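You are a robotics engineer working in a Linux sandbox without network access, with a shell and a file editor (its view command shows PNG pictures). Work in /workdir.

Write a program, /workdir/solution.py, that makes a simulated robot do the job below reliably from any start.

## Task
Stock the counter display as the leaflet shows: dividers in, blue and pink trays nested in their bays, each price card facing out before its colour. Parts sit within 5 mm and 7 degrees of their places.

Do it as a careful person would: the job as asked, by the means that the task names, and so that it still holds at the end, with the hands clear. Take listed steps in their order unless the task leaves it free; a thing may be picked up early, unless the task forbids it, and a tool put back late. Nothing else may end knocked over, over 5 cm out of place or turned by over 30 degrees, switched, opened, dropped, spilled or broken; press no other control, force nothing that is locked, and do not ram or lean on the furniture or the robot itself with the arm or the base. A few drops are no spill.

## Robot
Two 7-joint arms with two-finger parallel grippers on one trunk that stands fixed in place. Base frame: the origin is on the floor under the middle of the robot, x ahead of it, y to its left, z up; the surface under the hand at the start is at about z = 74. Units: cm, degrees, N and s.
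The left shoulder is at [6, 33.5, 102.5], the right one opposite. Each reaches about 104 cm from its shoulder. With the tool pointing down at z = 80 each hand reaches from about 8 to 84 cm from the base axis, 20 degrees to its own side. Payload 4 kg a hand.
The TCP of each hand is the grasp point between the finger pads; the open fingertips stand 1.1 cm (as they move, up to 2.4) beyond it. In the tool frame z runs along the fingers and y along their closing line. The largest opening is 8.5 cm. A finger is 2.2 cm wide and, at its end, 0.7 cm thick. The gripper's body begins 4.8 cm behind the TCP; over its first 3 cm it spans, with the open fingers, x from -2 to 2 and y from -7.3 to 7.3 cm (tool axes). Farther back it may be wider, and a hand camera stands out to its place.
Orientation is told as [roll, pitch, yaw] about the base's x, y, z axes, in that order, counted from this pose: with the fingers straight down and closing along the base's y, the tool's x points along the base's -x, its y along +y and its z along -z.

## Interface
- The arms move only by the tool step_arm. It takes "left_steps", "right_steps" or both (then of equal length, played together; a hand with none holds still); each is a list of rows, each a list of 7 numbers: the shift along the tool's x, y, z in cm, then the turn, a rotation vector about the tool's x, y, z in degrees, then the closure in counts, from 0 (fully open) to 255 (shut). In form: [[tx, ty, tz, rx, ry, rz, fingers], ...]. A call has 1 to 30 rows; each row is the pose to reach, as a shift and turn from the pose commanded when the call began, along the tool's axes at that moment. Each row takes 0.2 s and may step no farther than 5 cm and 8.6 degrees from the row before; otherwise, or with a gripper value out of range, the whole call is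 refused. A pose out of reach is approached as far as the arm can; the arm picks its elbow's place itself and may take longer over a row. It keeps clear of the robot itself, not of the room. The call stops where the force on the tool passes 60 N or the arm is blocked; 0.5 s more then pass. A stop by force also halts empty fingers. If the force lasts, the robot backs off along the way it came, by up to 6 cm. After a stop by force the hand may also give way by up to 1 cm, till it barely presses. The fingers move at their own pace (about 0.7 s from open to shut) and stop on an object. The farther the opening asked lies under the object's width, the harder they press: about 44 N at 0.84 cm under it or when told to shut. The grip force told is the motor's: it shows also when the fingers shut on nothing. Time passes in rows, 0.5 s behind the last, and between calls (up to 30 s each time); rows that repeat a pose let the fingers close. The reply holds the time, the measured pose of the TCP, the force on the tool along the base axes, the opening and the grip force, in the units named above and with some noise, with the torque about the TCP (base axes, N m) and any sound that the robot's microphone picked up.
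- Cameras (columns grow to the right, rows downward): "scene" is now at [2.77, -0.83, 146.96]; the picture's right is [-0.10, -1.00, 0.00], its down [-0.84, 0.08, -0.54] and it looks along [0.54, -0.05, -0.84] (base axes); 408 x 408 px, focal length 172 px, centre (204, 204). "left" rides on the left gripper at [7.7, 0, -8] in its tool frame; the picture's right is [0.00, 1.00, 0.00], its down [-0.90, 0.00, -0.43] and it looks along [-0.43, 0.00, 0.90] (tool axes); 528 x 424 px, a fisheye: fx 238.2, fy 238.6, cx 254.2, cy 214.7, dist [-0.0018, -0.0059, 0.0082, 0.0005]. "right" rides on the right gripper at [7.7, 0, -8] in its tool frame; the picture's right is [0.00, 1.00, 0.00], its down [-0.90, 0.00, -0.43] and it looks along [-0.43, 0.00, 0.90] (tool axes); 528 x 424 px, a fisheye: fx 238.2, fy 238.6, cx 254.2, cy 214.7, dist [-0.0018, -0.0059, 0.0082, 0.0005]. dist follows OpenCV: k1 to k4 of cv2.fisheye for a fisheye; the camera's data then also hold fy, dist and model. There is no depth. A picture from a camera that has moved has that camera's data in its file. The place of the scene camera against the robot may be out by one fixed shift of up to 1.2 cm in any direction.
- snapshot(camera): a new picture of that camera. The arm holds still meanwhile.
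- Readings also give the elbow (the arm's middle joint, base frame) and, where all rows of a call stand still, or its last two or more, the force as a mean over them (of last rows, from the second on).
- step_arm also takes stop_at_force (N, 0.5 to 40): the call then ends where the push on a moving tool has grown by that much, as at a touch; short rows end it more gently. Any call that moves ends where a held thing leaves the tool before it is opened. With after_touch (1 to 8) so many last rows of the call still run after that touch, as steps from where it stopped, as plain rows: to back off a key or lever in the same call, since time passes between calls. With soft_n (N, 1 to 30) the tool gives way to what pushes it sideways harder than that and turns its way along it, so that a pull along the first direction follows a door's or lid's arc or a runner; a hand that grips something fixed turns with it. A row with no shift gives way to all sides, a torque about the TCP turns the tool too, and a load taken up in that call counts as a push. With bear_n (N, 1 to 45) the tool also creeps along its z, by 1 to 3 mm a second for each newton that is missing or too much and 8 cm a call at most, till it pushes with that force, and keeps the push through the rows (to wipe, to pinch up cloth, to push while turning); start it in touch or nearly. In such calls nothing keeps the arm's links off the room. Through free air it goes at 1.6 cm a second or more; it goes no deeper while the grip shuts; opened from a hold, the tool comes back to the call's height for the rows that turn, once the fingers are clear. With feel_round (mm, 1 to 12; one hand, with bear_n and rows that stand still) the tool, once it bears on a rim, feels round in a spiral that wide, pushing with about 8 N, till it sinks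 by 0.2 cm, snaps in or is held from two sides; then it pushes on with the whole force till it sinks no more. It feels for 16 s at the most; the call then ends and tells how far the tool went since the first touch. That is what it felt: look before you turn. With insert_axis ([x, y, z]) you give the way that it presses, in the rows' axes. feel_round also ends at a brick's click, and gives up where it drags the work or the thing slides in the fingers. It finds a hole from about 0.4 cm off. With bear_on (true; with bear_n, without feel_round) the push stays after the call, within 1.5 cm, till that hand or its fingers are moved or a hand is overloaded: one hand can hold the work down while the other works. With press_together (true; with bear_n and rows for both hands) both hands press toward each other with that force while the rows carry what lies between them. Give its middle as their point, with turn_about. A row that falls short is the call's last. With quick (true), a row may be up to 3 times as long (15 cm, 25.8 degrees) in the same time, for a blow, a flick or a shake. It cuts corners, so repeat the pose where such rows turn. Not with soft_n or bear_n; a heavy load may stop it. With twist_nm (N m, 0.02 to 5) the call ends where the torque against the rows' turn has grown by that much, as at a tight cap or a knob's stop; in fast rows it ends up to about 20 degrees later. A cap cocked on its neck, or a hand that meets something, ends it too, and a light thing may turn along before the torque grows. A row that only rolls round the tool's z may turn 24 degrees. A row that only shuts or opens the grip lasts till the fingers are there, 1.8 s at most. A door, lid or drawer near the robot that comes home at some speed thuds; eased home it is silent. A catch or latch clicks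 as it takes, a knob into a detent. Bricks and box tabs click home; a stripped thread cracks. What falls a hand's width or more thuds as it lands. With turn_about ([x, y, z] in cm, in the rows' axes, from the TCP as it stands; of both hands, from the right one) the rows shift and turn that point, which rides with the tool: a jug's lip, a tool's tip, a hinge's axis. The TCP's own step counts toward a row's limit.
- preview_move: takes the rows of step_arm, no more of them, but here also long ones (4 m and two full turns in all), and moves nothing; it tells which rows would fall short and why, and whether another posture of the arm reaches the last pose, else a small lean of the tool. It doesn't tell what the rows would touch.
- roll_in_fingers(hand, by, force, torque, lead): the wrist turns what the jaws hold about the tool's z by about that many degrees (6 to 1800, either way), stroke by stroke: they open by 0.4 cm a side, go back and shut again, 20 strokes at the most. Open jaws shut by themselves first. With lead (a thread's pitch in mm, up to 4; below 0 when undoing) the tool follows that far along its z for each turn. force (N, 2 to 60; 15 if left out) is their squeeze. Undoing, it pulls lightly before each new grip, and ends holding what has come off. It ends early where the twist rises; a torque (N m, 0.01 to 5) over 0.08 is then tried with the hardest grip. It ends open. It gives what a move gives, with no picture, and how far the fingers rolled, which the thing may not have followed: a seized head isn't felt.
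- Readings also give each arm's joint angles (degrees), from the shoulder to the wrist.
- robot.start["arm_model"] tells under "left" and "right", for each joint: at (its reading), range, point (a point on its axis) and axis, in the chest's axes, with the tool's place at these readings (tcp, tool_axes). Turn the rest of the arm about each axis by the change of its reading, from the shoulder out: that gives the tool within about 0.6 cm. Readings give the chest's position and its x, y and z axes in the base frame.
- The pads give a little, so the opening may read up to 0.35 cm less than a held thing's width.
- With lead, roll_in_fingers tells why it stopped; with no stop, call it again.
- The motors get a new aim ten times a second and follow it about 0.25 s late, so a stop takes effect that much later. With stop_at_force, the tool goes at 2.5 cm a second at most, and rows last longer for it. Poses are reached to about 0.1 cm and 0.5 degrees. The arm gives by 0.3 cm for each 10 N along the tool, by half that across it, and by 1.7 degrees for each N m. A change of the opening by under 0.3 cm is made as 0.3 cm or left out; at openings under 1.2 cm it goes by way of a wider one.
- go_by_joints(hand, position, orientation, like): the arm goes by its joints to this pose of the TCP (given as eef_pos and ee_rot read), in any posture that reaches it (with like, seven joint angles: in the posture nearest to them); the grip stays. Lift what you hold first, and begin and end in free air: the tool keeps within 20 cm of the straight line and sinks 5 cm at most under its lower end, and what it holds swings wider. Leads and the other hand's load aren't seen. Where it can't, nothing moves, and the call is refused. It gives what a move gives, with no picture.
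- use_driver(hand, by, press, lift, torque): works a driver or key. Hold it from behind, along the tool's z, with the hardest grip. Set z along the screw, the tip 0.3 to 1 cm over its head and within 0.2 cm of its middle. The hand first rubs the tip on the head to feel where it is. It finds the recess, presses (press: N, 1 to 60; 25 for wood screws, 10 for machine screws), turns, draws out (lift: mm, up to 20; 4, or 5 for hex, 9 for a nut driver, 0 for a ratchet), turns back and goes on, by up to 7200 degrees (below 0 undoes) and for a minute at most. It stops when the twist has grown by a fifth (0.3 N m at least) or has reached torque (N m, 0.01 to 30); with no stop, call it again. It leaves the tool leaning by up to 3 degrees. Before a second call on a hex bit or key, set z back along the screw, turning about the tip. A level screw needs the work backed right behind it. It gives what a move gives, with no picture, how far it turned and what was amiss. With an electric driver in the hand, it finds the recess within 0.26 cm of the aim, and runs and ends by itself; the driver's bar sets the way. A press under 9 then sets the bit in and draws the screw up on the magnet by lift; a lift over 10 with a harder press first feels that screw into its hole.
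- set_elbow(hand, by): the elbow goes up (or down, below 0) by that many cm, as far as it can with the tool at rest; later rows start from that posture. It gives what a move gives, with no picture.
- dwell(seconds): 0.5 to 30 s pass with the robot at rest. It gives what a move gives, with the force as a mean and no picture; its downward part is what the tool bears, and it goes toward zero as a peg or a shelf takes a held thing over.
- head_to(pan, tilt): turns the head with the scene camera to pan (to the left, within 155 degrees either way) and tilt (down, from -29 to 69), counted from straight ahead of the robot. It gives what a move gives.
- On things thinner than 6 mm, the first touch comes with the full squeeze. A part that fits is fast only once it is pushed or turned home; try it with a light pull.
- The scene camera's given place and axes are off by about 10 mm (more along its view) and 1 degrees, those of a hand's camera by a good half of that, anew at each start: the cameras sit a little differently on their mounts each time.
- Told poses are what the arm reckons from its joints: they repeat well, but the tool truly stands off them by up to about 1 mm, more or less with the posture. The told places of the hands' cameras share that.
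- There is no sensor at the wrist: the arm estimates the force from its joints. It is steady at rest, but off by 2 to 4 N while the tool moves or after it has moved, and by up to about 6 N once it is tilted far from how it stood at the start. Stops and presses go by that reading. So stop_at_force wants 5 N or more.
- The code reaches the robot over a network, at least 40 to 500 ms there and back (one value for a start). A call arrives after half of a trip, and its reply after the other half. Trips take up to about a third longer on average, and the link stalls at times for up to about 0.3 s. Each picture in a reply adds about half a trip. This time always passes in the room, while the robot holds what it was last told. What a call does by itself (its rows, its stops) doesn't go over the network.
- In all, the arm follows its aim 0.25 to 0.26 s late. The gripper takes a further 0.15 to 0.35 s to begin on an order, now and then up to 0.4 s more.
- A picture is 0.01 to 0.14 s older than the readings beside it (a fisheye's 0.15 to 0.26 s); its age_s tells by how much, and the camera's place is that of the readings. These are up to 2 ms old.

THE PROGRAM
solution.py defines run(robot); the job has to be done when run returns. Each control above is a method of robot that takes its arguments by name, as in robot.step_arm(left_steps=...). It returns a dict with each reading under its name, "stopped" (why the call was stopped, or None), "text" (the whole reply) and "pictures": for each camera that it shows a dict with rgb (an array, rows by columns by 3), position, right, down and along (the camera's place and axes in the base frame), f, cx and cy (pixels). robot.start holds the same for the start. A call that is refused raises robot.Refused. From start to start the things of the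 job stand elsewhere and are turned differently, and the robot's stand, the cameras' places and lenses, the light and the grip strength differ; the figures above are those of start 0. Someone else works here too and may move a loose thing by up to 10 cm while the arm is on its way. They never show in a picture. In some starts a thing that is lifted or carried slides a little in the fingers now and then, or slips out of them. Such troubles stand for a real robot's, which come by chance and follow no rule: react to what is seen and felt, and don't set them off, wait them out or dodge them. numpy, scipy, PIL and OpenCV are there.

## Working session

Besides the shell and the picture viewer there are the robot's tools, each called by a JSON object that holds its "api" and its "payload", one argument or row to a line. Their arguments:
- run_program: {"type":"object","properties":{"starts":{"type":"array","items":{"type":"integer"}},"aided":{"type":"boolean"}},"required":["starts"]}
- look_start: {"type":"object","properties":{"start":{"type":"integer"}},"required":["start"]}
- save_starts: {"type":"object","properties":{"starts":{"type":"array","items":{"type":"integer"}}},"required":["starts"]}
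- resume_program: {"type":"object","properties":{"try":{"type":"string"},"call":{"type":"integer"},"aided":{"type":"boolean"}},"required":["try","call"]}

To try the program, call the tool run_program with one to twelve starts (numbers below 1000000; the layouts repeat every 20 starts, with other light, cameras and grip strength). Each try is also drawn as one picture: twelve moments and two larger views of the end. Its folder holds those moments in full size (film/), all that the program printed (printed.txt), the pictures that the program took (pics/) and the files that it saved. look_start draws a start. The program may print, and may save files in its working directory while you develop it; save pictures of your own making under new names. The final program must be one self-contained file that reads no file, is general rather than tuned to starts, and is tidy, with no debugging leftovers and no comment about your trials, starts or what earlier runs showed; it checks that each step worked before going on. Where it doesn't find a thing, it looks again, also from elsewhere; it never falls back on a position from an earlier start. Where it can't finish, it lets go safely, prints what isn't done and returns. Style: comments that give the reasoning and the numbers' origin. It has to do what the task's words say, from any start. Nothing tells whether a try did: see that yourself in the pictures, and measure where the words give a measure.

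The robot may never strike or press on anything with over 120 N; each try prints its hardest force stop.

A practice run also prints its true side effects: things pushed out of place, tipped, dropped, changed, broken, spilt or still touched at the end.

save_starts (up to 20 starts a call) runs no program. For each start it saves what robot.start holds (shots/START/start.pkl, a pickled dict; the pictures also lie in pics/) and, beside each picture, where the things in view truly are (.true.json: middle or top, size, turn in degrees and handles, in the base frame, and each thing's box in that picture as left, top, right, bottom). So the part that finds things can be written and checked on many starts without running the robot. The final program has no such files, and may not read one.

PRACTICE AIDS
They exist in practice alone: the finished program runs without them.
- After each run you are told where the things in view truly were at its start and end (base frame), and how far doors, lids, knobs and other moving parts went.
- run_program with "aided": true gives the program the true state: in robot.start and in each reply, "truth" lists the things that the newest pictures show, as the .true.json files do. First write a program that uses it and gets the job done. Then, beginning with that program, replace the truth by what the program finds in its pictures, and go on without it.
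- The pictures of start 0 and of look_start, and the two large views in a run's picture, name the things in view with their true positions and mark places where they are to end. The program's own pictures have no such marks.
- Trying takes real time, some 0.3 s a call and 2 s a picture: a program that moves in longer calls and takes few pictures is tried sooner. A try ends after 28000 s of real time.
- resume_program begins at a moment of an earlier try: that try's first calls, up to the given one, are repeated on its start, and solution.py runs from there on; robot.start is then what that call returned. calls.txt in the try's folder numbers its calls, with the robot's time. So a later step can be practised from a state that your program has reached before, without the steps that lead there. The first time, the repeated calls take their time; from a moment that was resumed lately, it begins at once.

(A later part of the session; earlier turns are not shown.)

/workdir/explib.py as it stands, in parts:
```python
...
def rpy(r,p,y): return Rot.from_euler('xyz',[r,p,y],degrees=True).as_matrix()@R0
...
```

```bash
cd /workdir; ls runs/003_start1 runs/003_start1/pics; head -c 3000 runs/003_start1/printed.txt | tail -c 1200; cat runs/003_start1/calls.txt | head -20
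```

```text
runs/003_start1:
calls.txt
film
film.png
pics
printed.txt
solution.py

runs/003_start1/pics:
000_left.json
000_left.png
000_right.json
000_right.png
000_scene.json
000_scene.png
005_right.json
005_right.png
007_right.json
007_right.png
009_right.json
009_right.png
012_right.json
012_right.png
014_right.json
014_right.png
017_right.json
017_right.png
019_right.json
019_right.png
021_right.json
021_right.png
024_right.json
024_right.png
026_right.json
026_right.png
029_right.json
029_right.png
033_right.json
033_right.png
035_right.json
035_right.png
037_right.json
037_right.png
040_right.json
040_right.png
042_right.json
042_right.png
045_right.json
045_right.png
047_right.json
047_right.png
049_right.json
049_right.png
9.3, 75.0], 'size': [7.5, 7.7, 2.0], 'yaw': -68.0, 'tilt': 0, 'foot_top_z': [74.0, 76.0]}, {'name': 'leaflet', 'centre': [87.8, -16.2, 87.3], 'size': [42.0, 19.3, 26.5], 'yaw': -88.0, 'tilt': 0, 'foot_top_z': [74.0, 100.5]}]
dict_keys(['stopped', 'text', 'time', 'left_eef_pos', 'left_ee_rot', 'left_contact_force', 'left_moment', 'left_opening', 'left_gripper_force', 'left_joint angles', 'left_elbow', 'right_eef_pos', 'right_ee_rot', 'right_contact_force', 'right_moment', 'right_opening', 'right_gripper_force', 'right_joint angles', 'right_elbow', "left joints allow a turn about the tool's z of", 'chest position', 'chest axes', 'head pan, tilt', 'truth', 'pictures']) time: 2.4
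left_eef_pos: [39.98, 39.96, 110.01]
left_ee_rot: [0.0, -0.1, 0.0]
left_contact_force: [0.7, -1.8, -0.2]
left_moment: [0.2, 0.2, -0.05]
left_opening: 8.51
left_gripper_force: 0.0
left_joint angles: [-69.6, 15.2, -73.6, 90.2, 14.6, 85.4, 175.3]
left_elbow: [8.7, 43.21, 143.19]
right_eef_pos: [49.82, -21.71, 99.59]
right_ee_rot: [0.0, 0.0, 0.0]
right_contact_force: [-0.2, 0.0, -0.1]
right_moment: [-0.06, 0.09, 0.06]
right_opening: 8.51
right_gripper_force: 0.0
right_joint angles: [-20.0, 32.5, -56.1, 87.0, 27.4,1 2.4 s step_arm
2 3.7 s step_arm
3 5.6 s step_arm
4 5.8 s snapshot
5 7.8 s step_arm
6 8.0 s snapshot
7 9.6 s step_arm
8 9.8 s snapshot
9 11.4 s step_arm
10 11.6 s snapshot
11 13.8 s step_arm
12 13.9 s snapshot
13 17.1 s step_arm
14 17.3 s snapshot
15 19.5 s step_arm
16 19.8 s snapshot
17 21.9 s step_arm
18 22.1 s snapshot
19 23.7 s step_arm
20 23.9 s snapshot
```

```bash
cd /workdir; cat > mont.py <<'E'
import sys,cv2,numpy as np
def mont(files,out,cols=2,scale=1.5,rot=True,crop=None):
    ims=[]
    for f in files:
        i=cv2.imread(f) if isinstance(f,str) else f
        if crop: i=i[crop[1]:crop[3],crop[0]:crop[2]]
        if rot: i=np.ascontiguousarray(i[::-1,::-1])
        ims.append(cv2.resize(i,None,fx=scale,fy=scale,interpolation=cv2.INTER_CUBIC))
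    h=max(i.shape[0] for i in ims);w=max(i.shape[1] for i in ims)
    ims=[cv2.copyMakeBorder(i,0,h-i.shape[0],0,w-i.shape[1],0) for i in ims]
    while len(ims)%cols: ims.append(ims[0]*0)
    cv2.imwrite(out,np.vstack([np.hstack(ims[k:k+cols]) for k in range(0,len(ims),cols)]))
E
python3 -c "
from mont import *
p='runs/003_start1/pics/%03d_right.png'
mont([p%5],'v/a.png',1,2.5)
mont([p%k for k in (7,9,12,14)],'v/b.png',2,1.7)
mont([p%k for k in (17,19,21,24)],'v/c.png',2,1.7)
"
```

```text
(no output)
```

View /workdir/v/a.png

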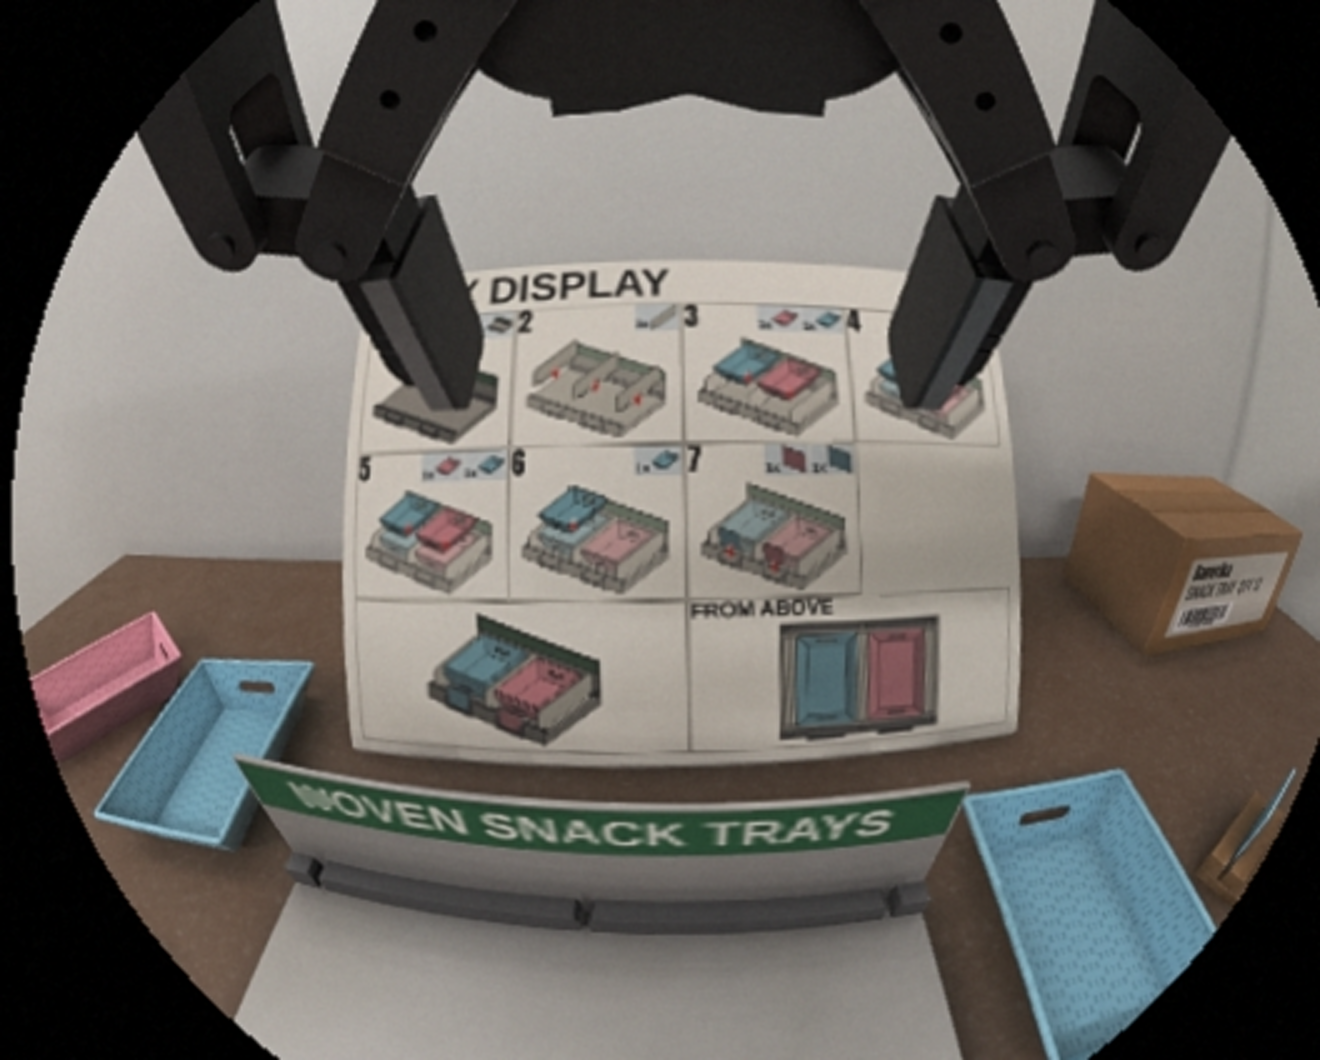

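View /workdir/v/b.png

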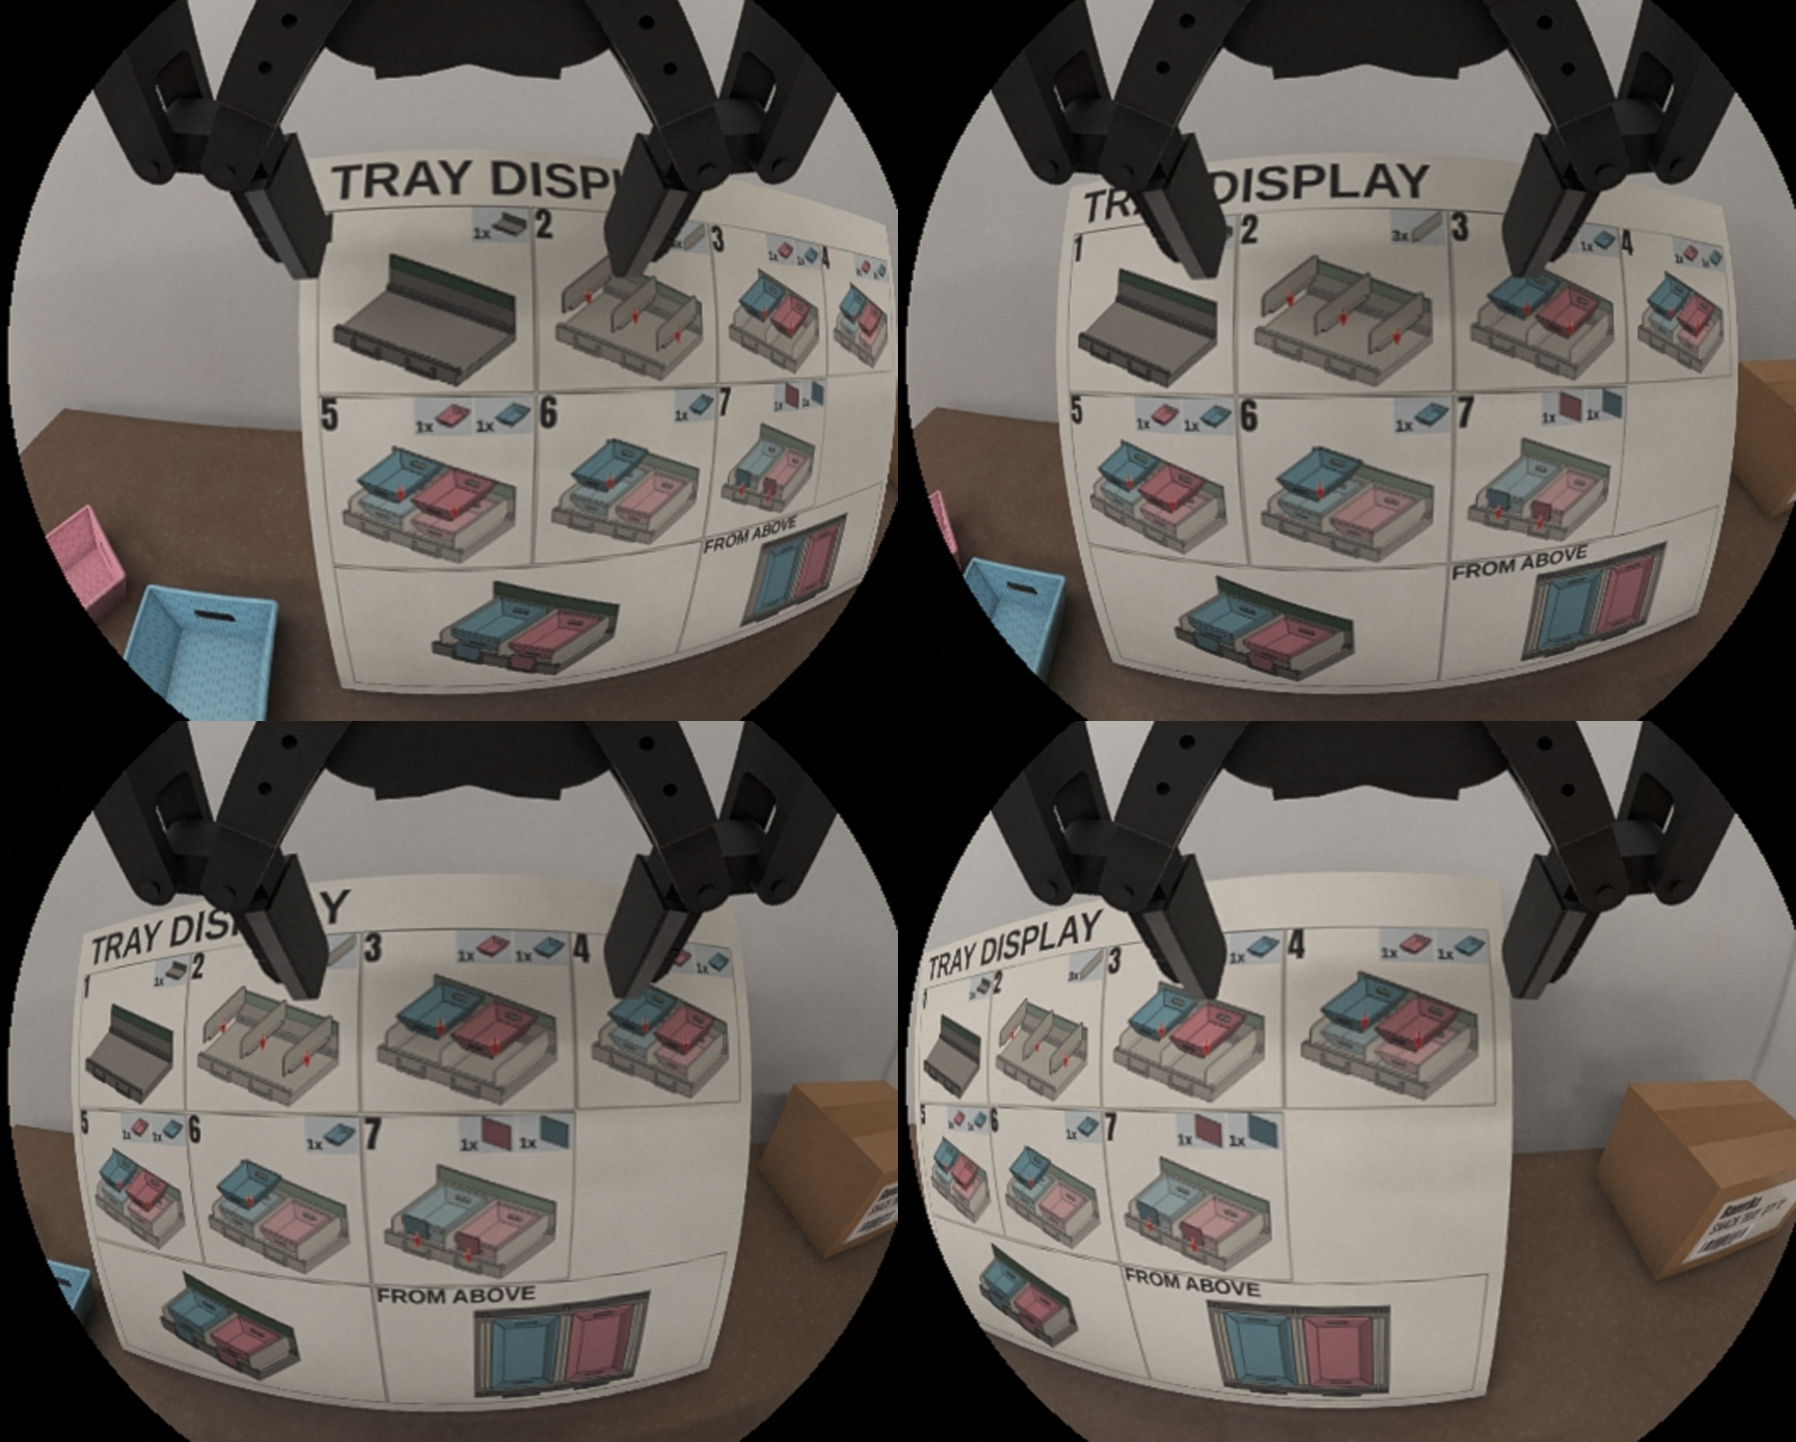

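```bash
cd /workdir; python3 -c "
from mont import *
p='runs/003_start1/pics/%03d_right.png'
mont([p%k for k in (26,29)],'v/a.png',2,3,crop=(110,20,410,300))
mont([p%k for k in (33,35,37,40)],'v/b.png',2,1.8)
mont([p%k for k in (42,45,47,49)],'v/c.png',2,1.8)
"
```

```text
(no output)
```

View /workdir/v/a.png

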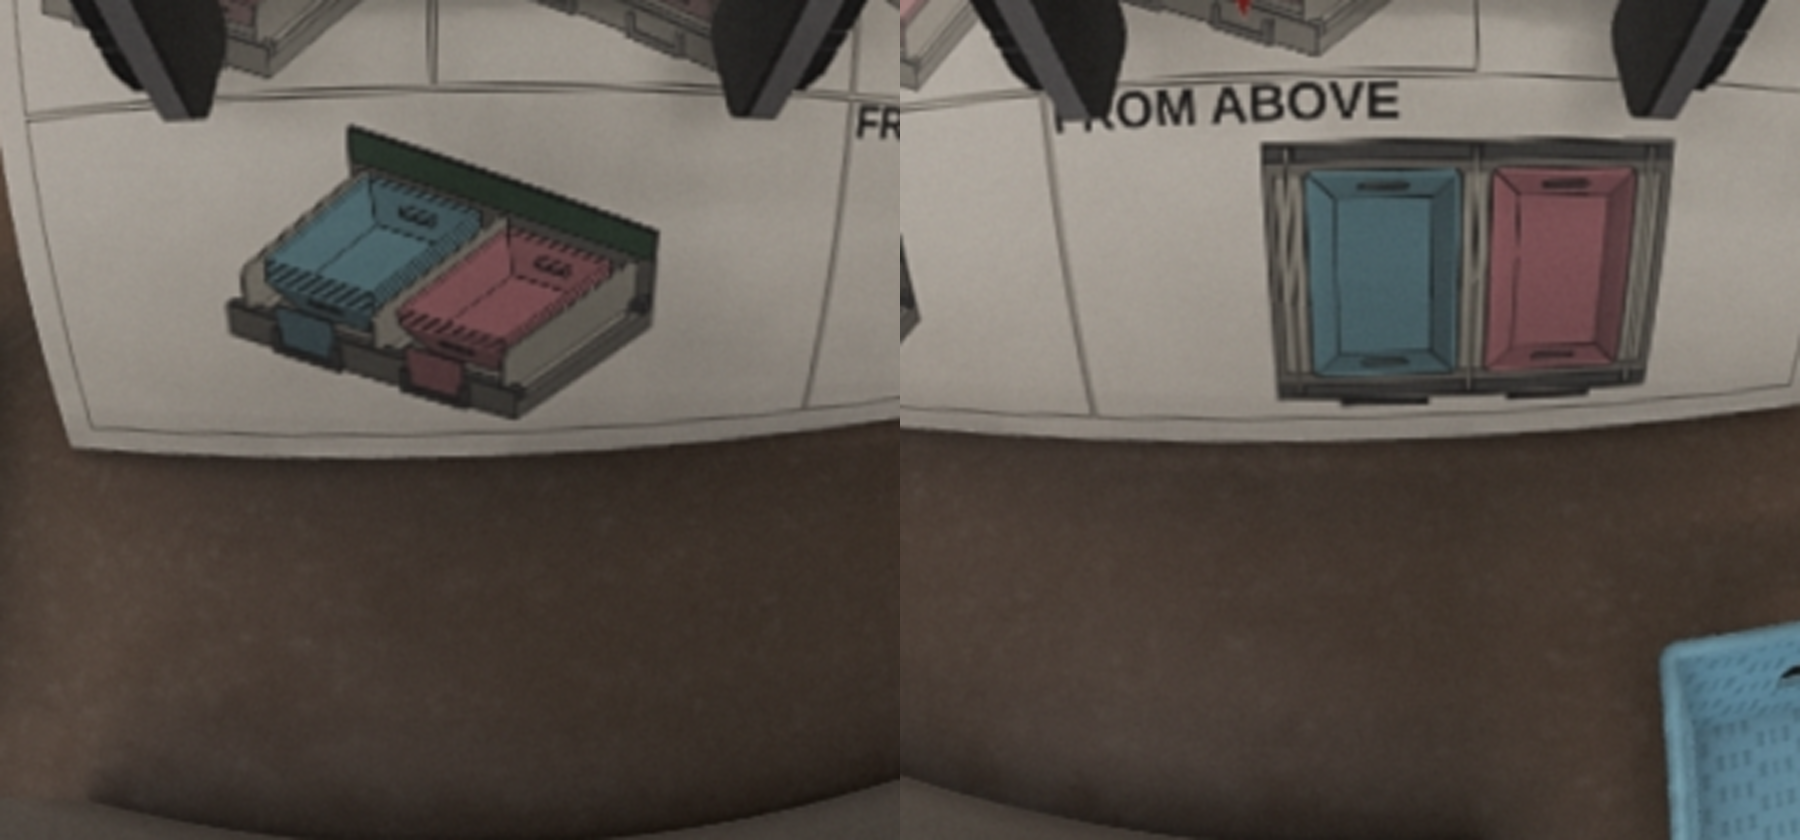

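View /workdir/v/b.png

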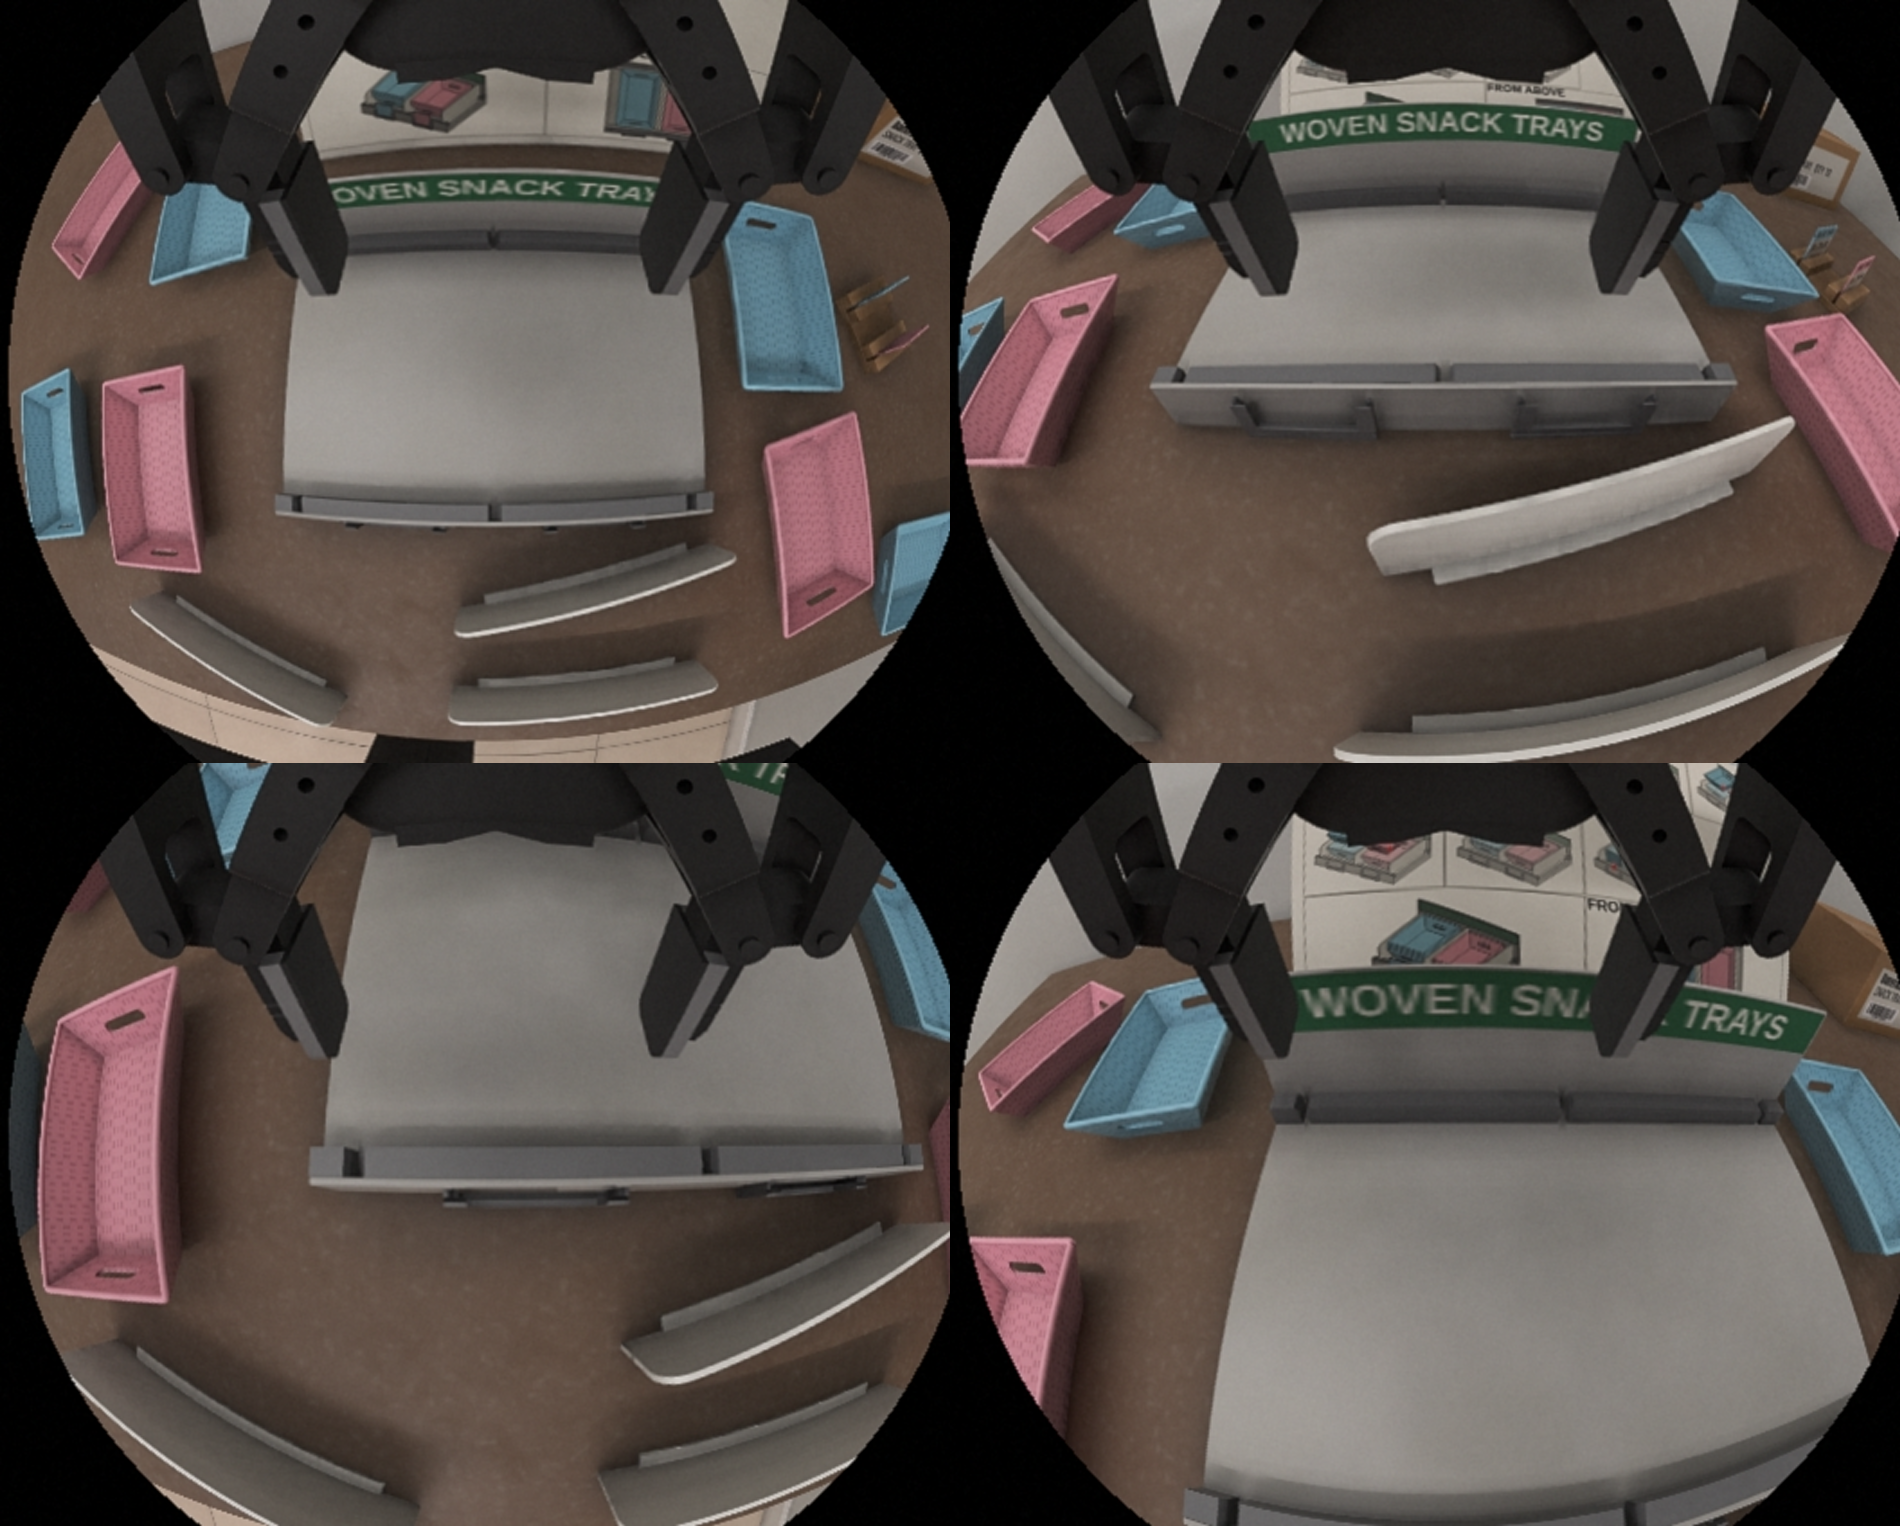

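View /workdir/v/c.png

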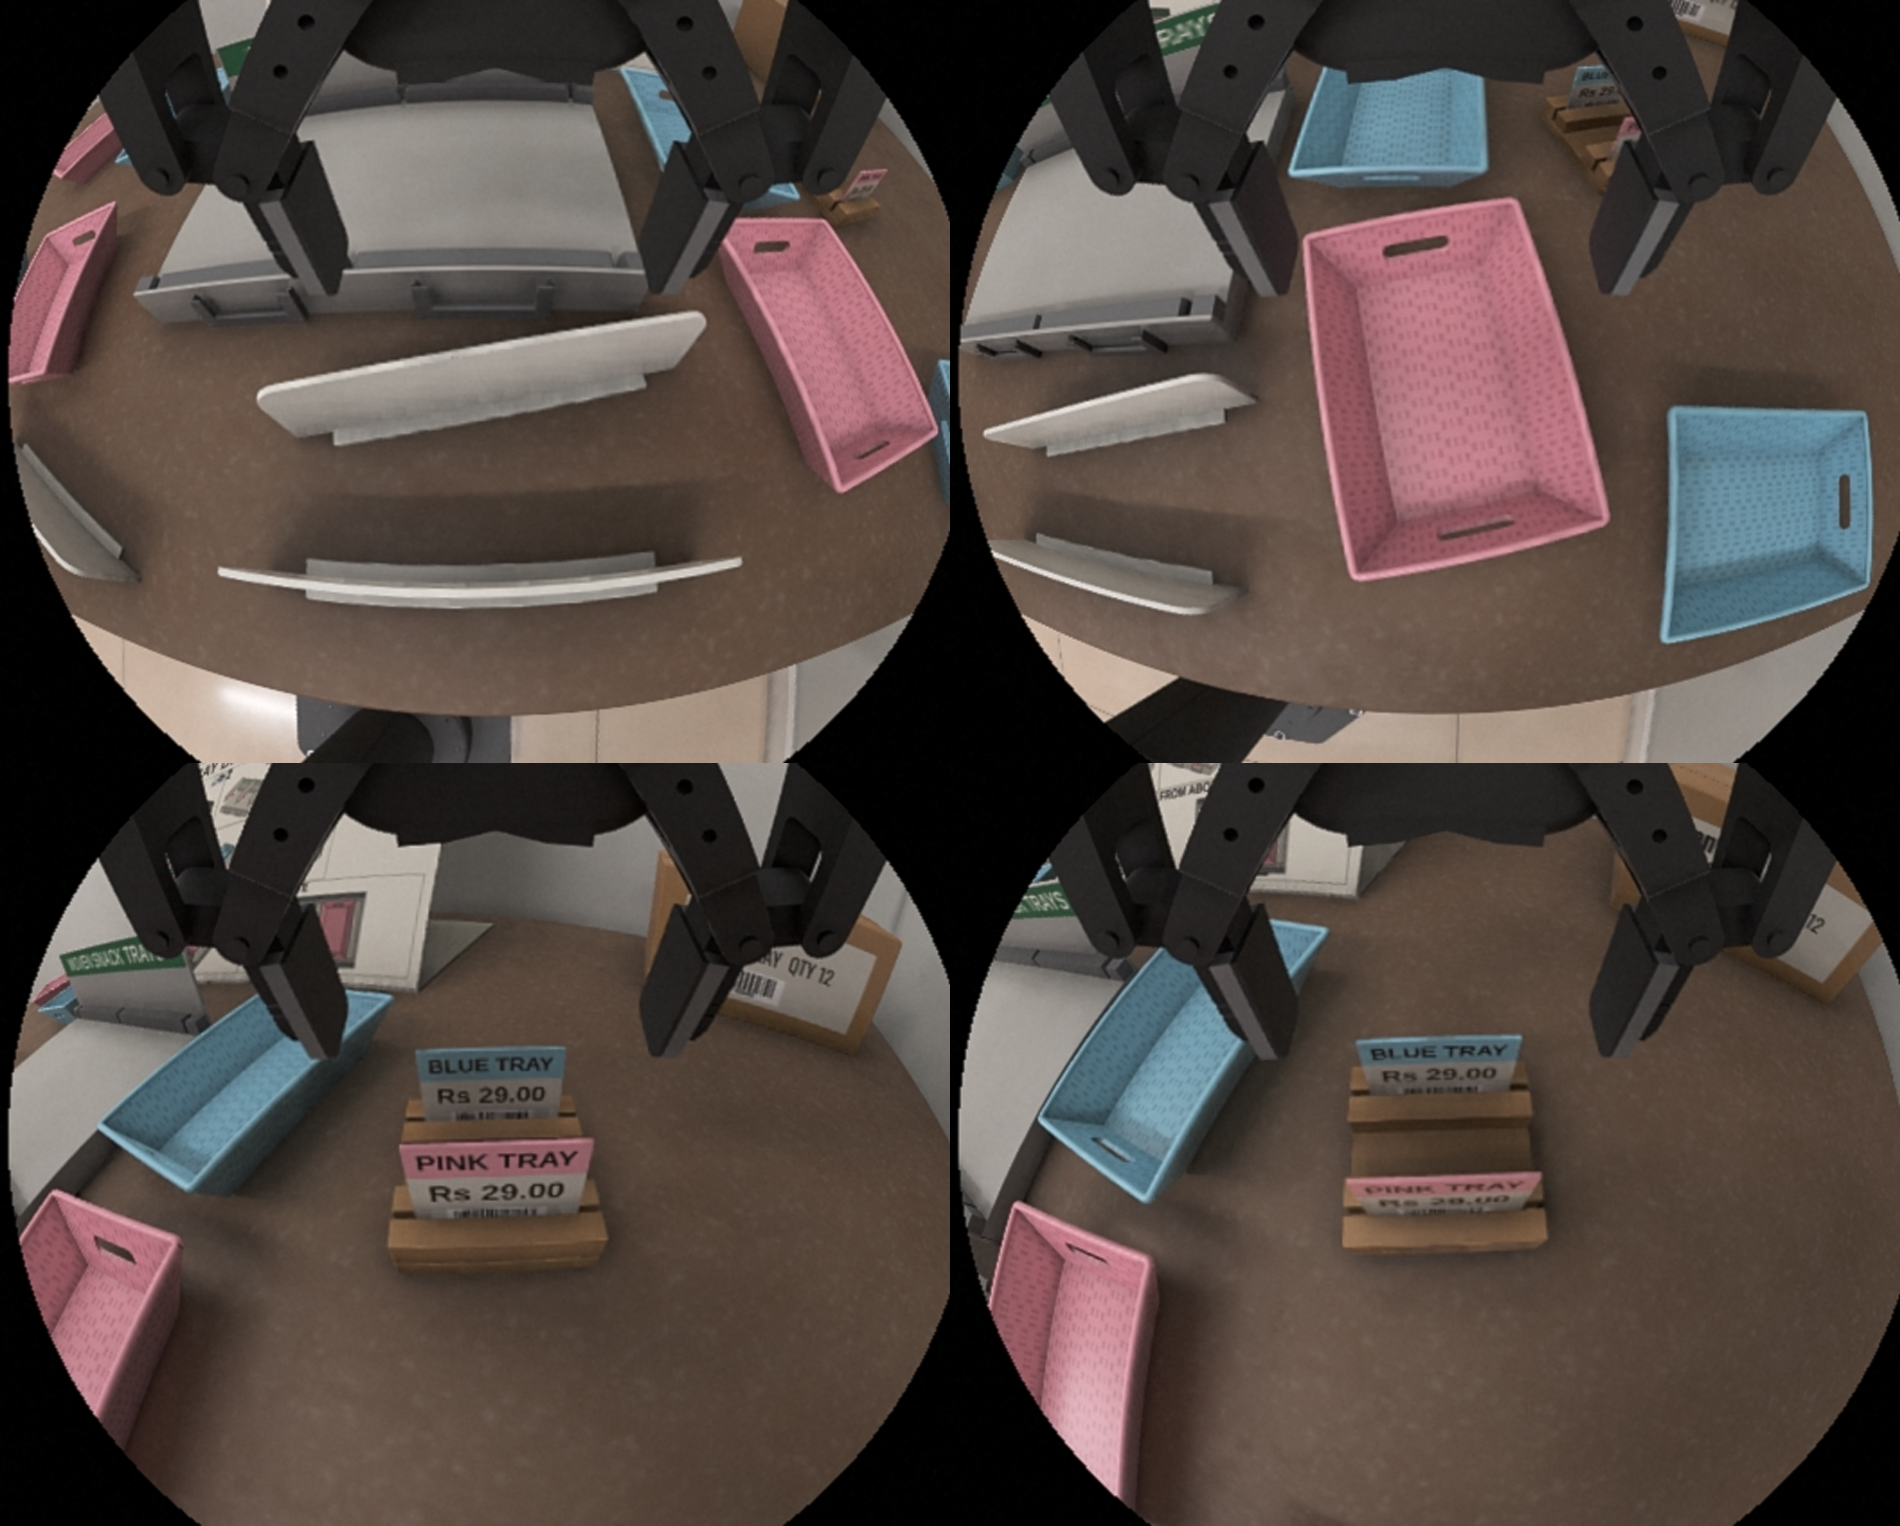

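View /workdir/runs/003_start1/film.png

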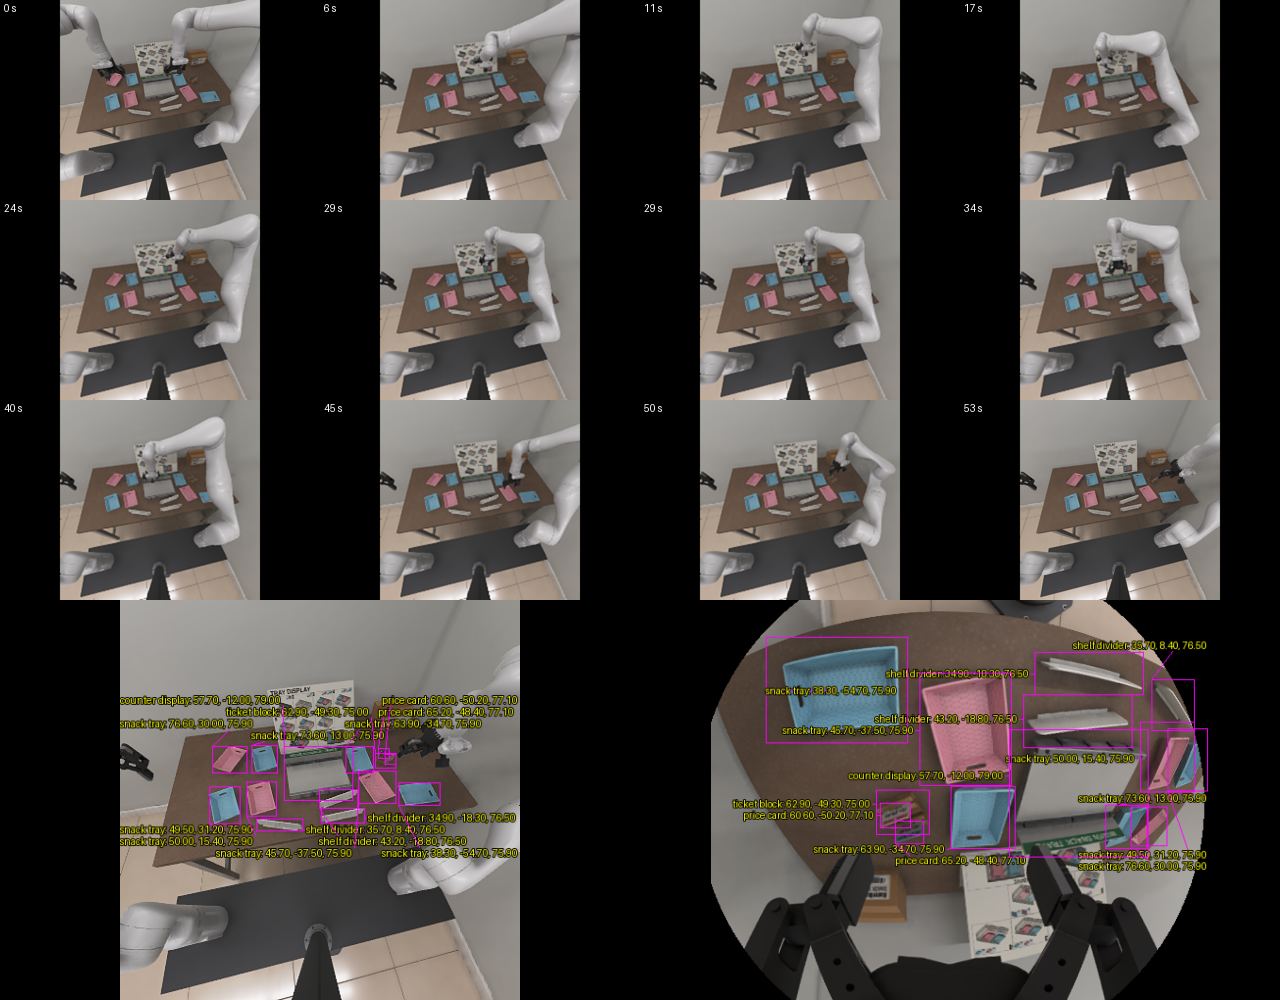

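```bash
cd /workdir; ls runs/003_start1/film; python3 -c "
import pickle
for s in range(20):
    d=pickle.load(open(f'shots/{s}/start.pkl','rb'))
    print(s,[(p['f'],p['cx'],p['cy'],p.get('fy')) for p in d['pictures'].values()], d['pictures']['left']['dist'],d['left_eef_pos'],d['right_eef_pos'],d['head pan, tilt'],d['chest position'])
"
```

```text
00_0s.png
01_6s.png
02_11s.png
03_17s.png
04_24s.png
05_29s.png
06_29s.png
07_34s.png
08_40s.png
09_45s.png
10_50s.png
11_53s.png
0 [(172.5, 204.0, 204.0, None), (238.2, 254.2, 214.7, 238.6), (238.2, 254.2, 214.7, 238.6)] [-0.0018 -0.0059  0.0082  0.0005] [42.94, 16.46, 109.19] [43.87, -13.78, 106.85] [-5.7, 57.4] [-0.0, -0.01, 102.48]
1 [(187.2, 204.0, 204.0, None), (238.2, 254.2, 214.7, 238.6), (238.2, 254.2, 214.7, 238.6)] [-0.0018 -0.0059  0.0082  0.0005] [51.23, 18.18, 102.42] [49.81, -21.7, 99.6] [-11.1, 58.9] [0.0, -0.0, 102.47]
2 [(176.6, 204.0, 204.0, None), (238.2, 254.2, 214.7, 238.6), (238.2, 254.2, 214.7, 238.6)] [-0.0018 -0.0059  0.0082  0.0005] [48.01, 40.35, 101.3] [45.28, -8.11, 103.82] [0.5, 55.9] [0.0, 0.01, 102.49]
3 [(166.2, 204.0, 204.0, None), (238.2, 254.2, 214.7, 238.6), (238.2, 254.2, 214.7, 238.6)] [-0.0018 -0.0059  0.0082  0.0005] [44.14, 12.9, 107.91] [45.47, -29.87, 109.23] [-16.6, 59.1] [-0.01, 0.01, 102.48]
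4 [(165.0, 204.0, 204.0, None), (238.2, 254.2, 214.7, 238.6), (238.2, 254.2, 214.7, 238.6)] [-0.0018 -0.0059  0.0082  0.0005] [49.37, 22.8, 100.06] [44.17, -12.74, 103.89] [-0.2, 51.9] [0.0, -0.01, 102.48]
5 [(177.5, 204.0, 204.0, None), (238.2, 254.2, 214.7, 238.6), (238.2, 254.2, 214.7, 238.6)] [-0.0018 -0.0059  0.0082  0.0005] [49.96, 38.23, 102.43] [43.73, -14.4, 108.24] [5.2, 56.5] [-0.01, 0.0, 102.49]
6 [(171.5, 204.0, 204.0, None), (238.2, 254.2, 214.7, 238.6), (238.2, 254.2, 214.7, 238.6)] [-0.0018 -0.0059  0.0082  0.0005] [49.26, 38.75, 105.82] [44.72, -10.54, 107.18] [0.3, 47.7] [-0.01, 0.02, 102.5]
7 [(193.5, 204.0, 204.0, None), (238.2, 254.2, 214.7, 238.6), (238.2, 254.2, 214.7, 238.6)] [-0.0018 -0.0059  0.0082  0.0005] [45.01, 9.39, 104.49] [46.88, -27.49, 100.92] [-17.2, 58.7] [0.01, 0.0, 102.46]
8 [(186.1, 204.0, 204.0, None), (238.2, 254.2, 214.7, 238.6), (238.2, 254.2, 214.7, 238.6)] [-0.0018 -0.0059  0.0082  0.0005] [48.77, 30.64, 105.77] [45.26, -7.95, 104.56] [-4.2, 54.8] [0.01, -0.0, 102.5]
9 [(178.9, 204.0, 204.0, None), (238.2, 254.2, 214.7, 238.6), (238.2, 254.2, 214.7, 238.6)] [-0.0018 -0.0059  0.0082  0.0005] [48.74, 24.0, 101.24] [48.64, -24.47, 103.94] [-5.3, 54.0] [-0.0, -0.0, 102.48]
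10 [(171.1, 204.0, 204.0, None), (238.2, 254.2, 214.7, 238.6), (238.2, 254.2, 214.7, 238.6)] [-0.0018 -0.0059  0.0082  0.0005] [40.24, 22.28, 109.3] [44.71, -10.55, 103.81] [-0.5, 56.5] [0.0, -0.0, 102.47]
11 [(174.0, 204.0, 204.0, None), (238.2, 254.2, 214.7, 238.6), (238.2, 254.2, 214.7, 238.6)] [-0.0018 -0.0059  0.0082  0.0005] [41.99, 18.69, 108.44] [50.24, -20.81, 104.61] [-9.3, 56.8] [-0.01, -0.0, 102.48]
12 [(152.8, 204.0, 204.0, None), (238.2, 254.2, 214.7, 238.6), (238.2, 254.2, 214.7, 238.6)] [-0.0018 -0.0059  0.0082  0.0005] [50.2, 20.87, 99.17] [42.88, -16.52, 106.82] [-12.8, 49.1] [-0.0, 0.0, 102.49]
13 [(160.8, 204.0, 204.0, None), (238.2, 254.2, 214.7, 238.6), (238.2, 254.2, 214.7, 238.6)] [-0.0018 -0.0059  0.0082  0.0005] [52.64, 34.0, 98.98] [44.23, -12.42, 105.68] [0.4, 50.5] [-0.01, 0.0, 102.48]
14 [(185.1, 204.0, 204.0, None), (238.2, 254.2, 214.7, 238.6), (238.2, 254.2, 214.7, 238.6)] [-0.0018 -0.0059  0.0082  0.0005] [43.74, 14.27, 108.52] [52.72, -24.49, 101.47] [-11.5, 55.0] [-0.02, -0.0, 102.47]
15 [(193.8, 204.0, 204.0, None), (238.2, 254.2, 214.7, 238.6), (238.2, 254.2, 214.7, 238.6)] [-0.0018 -0.0059  0.0082  0.0005] [41.97, 18.84, 109.39] [48.98, -23.52, 106.7] [-6.2, 50.8] [0.02, -0.01, 102.49]
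16 [(183.4, 204.0, 204.0, None), (238.2, 254.2, 214.7, 238.6), (238.2, 254.2, 214.7, 238.6)] [-0.0018 -0.0059  0.0082  0.0005] [43.37, 15.42, 109.13] [48.79, -23.82, 107.27] [-9.7, 63.2] [0.0, 0.0, 102.49]
17 [(160.5, 204.0, 204.0, None), (238.2, 254.2, 214.7, 238.6), (238.2, 254.2, 214.7, 238.6)] [-0.0018 -0.0059  0.0082  0.0005] [49.07, 23.28, 100.5] [52.71, -13.08, 99.9] [-7.8, 62.0] [-0.0, 0.01, 102.47]
18 [(159.3, 204.0, 204.0, None), (238.2, 254.2, 214.7, 238.6), (238.2, 254.2, 214.7, 238.6)] [-0.0018 -0.0059  0.0082  0.0005] [49.81, 21.74, 102.87] [49.11, -23.3, 100.25] [-10.2, 54.5] [-0.02, -0.0, 102.48]
19 [(210.7, 204.0, 204.0, None), (238.2, 254.2, 214.7, 238.6), (238.2, 254.2, 214.7, 238.6)] [-0.0018 -0.0059  0.0082  0.0005] [44.01, 13.34, 105.53] [45.37, -29.94, 106.28] [-15.0, 64.2] [0.01, 0.0, 102.47]
```

```bash
cd /workdir; cat > t1.py <<'E'
import pickle,numpy as np
from explib import *
from mont import *
np.set_printoptions(precision=4,suppress=True,linewidth=150)
A=[];B=[]
ims=[]
for s in range(20):
    d=pickle.load(open(f'shots/{s}/start.pkl','rb'))
    for h in('left','right'):
        p=d['pictures'][h];R=rpy(*d[h+'_ee_rot'])
        A.append(R.T@(p['position']-np.array(d[h+'_eef_pos'])));B.append(R.T@p['along'])
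    if s<12: ims.append(d['pictures']['left' if s%2 else 'right']['rgb'][...,::-1])
print(np.mean(A,0),np.std(A,0),np.mean(B,0),np.std(B,0))
mont(ims,'v/a.png',4,0.85)
# FK check
def fk(m,q):
    R=np.eye(3);t=np.zeros(3)
    for i in range(7):
        a=np.array(m['axis'][i]);a/=np.linalg.norm(a);pt=np.array(m['point'][i])
        Ri=Rot.from_rotvec(a*(q[i]-m['at'][i]),degrees=True).as_matrix()
        t=t+R@(pt-Ri@pt);R=R@Ri
    return R@np.array(m['tcp'])+t+[0,0,102.48],R@np.array(m['tool_axes']).T
d0=pickle.load(open(f'shots/0/start.pkl','rb'))
for s in (1,2,7):
    d=pickle.load(open(f'shots/{s}/start.pkl','rb'))
    for h in('left','right'):
        print(fk(d0['arm_model'][h],d[h+'_joint angles'])[0],d[h+'_eef_pos'])
print(fk(d0['arm_model']['right'],[-71.5, 69.4, -126.3, 114.0, 65.1, 96.3, 126.1]),rpy(6.4, -17.3, -1.2))
E
python3 t1.py
```

```text
[ 7.6989  0.0021 -7.994 ] [0.0333 0.0243 0.0172] [-0.4307 -0.0002  0.9025] [0.0008 0.0009 0.0004]
[ 51.2389  18.1568 102.4413] [51.23, 18.18, 102.42]
[ 49.8547 -21.7494  99.6345] [49.81, -21.7, 99.6]
[ 48.0655  40.388  101.303 ] [48.01, 40.35, 101.3]
[ 45.2428  -8.069  103.7793] [45.28, -8.11, 103.82]
[ 45.0422   9.3513 104.5353] [45.01, 9.39, 104.49]
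[ 46.8299 -27.5476 100.9519] [46.88, -27.49, 100.92]
(array([ 42.01  , -43.013 , 100.2985]), array([[-0.9544, -0.0115,  0.2982],
       [ 0.0205,  0.9944,  0.1041],
       [-0.2977,  0.1054, -0.9488]])) [[-0.9546 -0.0123  0.2978]
 [ 0.02    0.9942  0.1053]
 [-0.2974  0.1064 -0.9488]]
```

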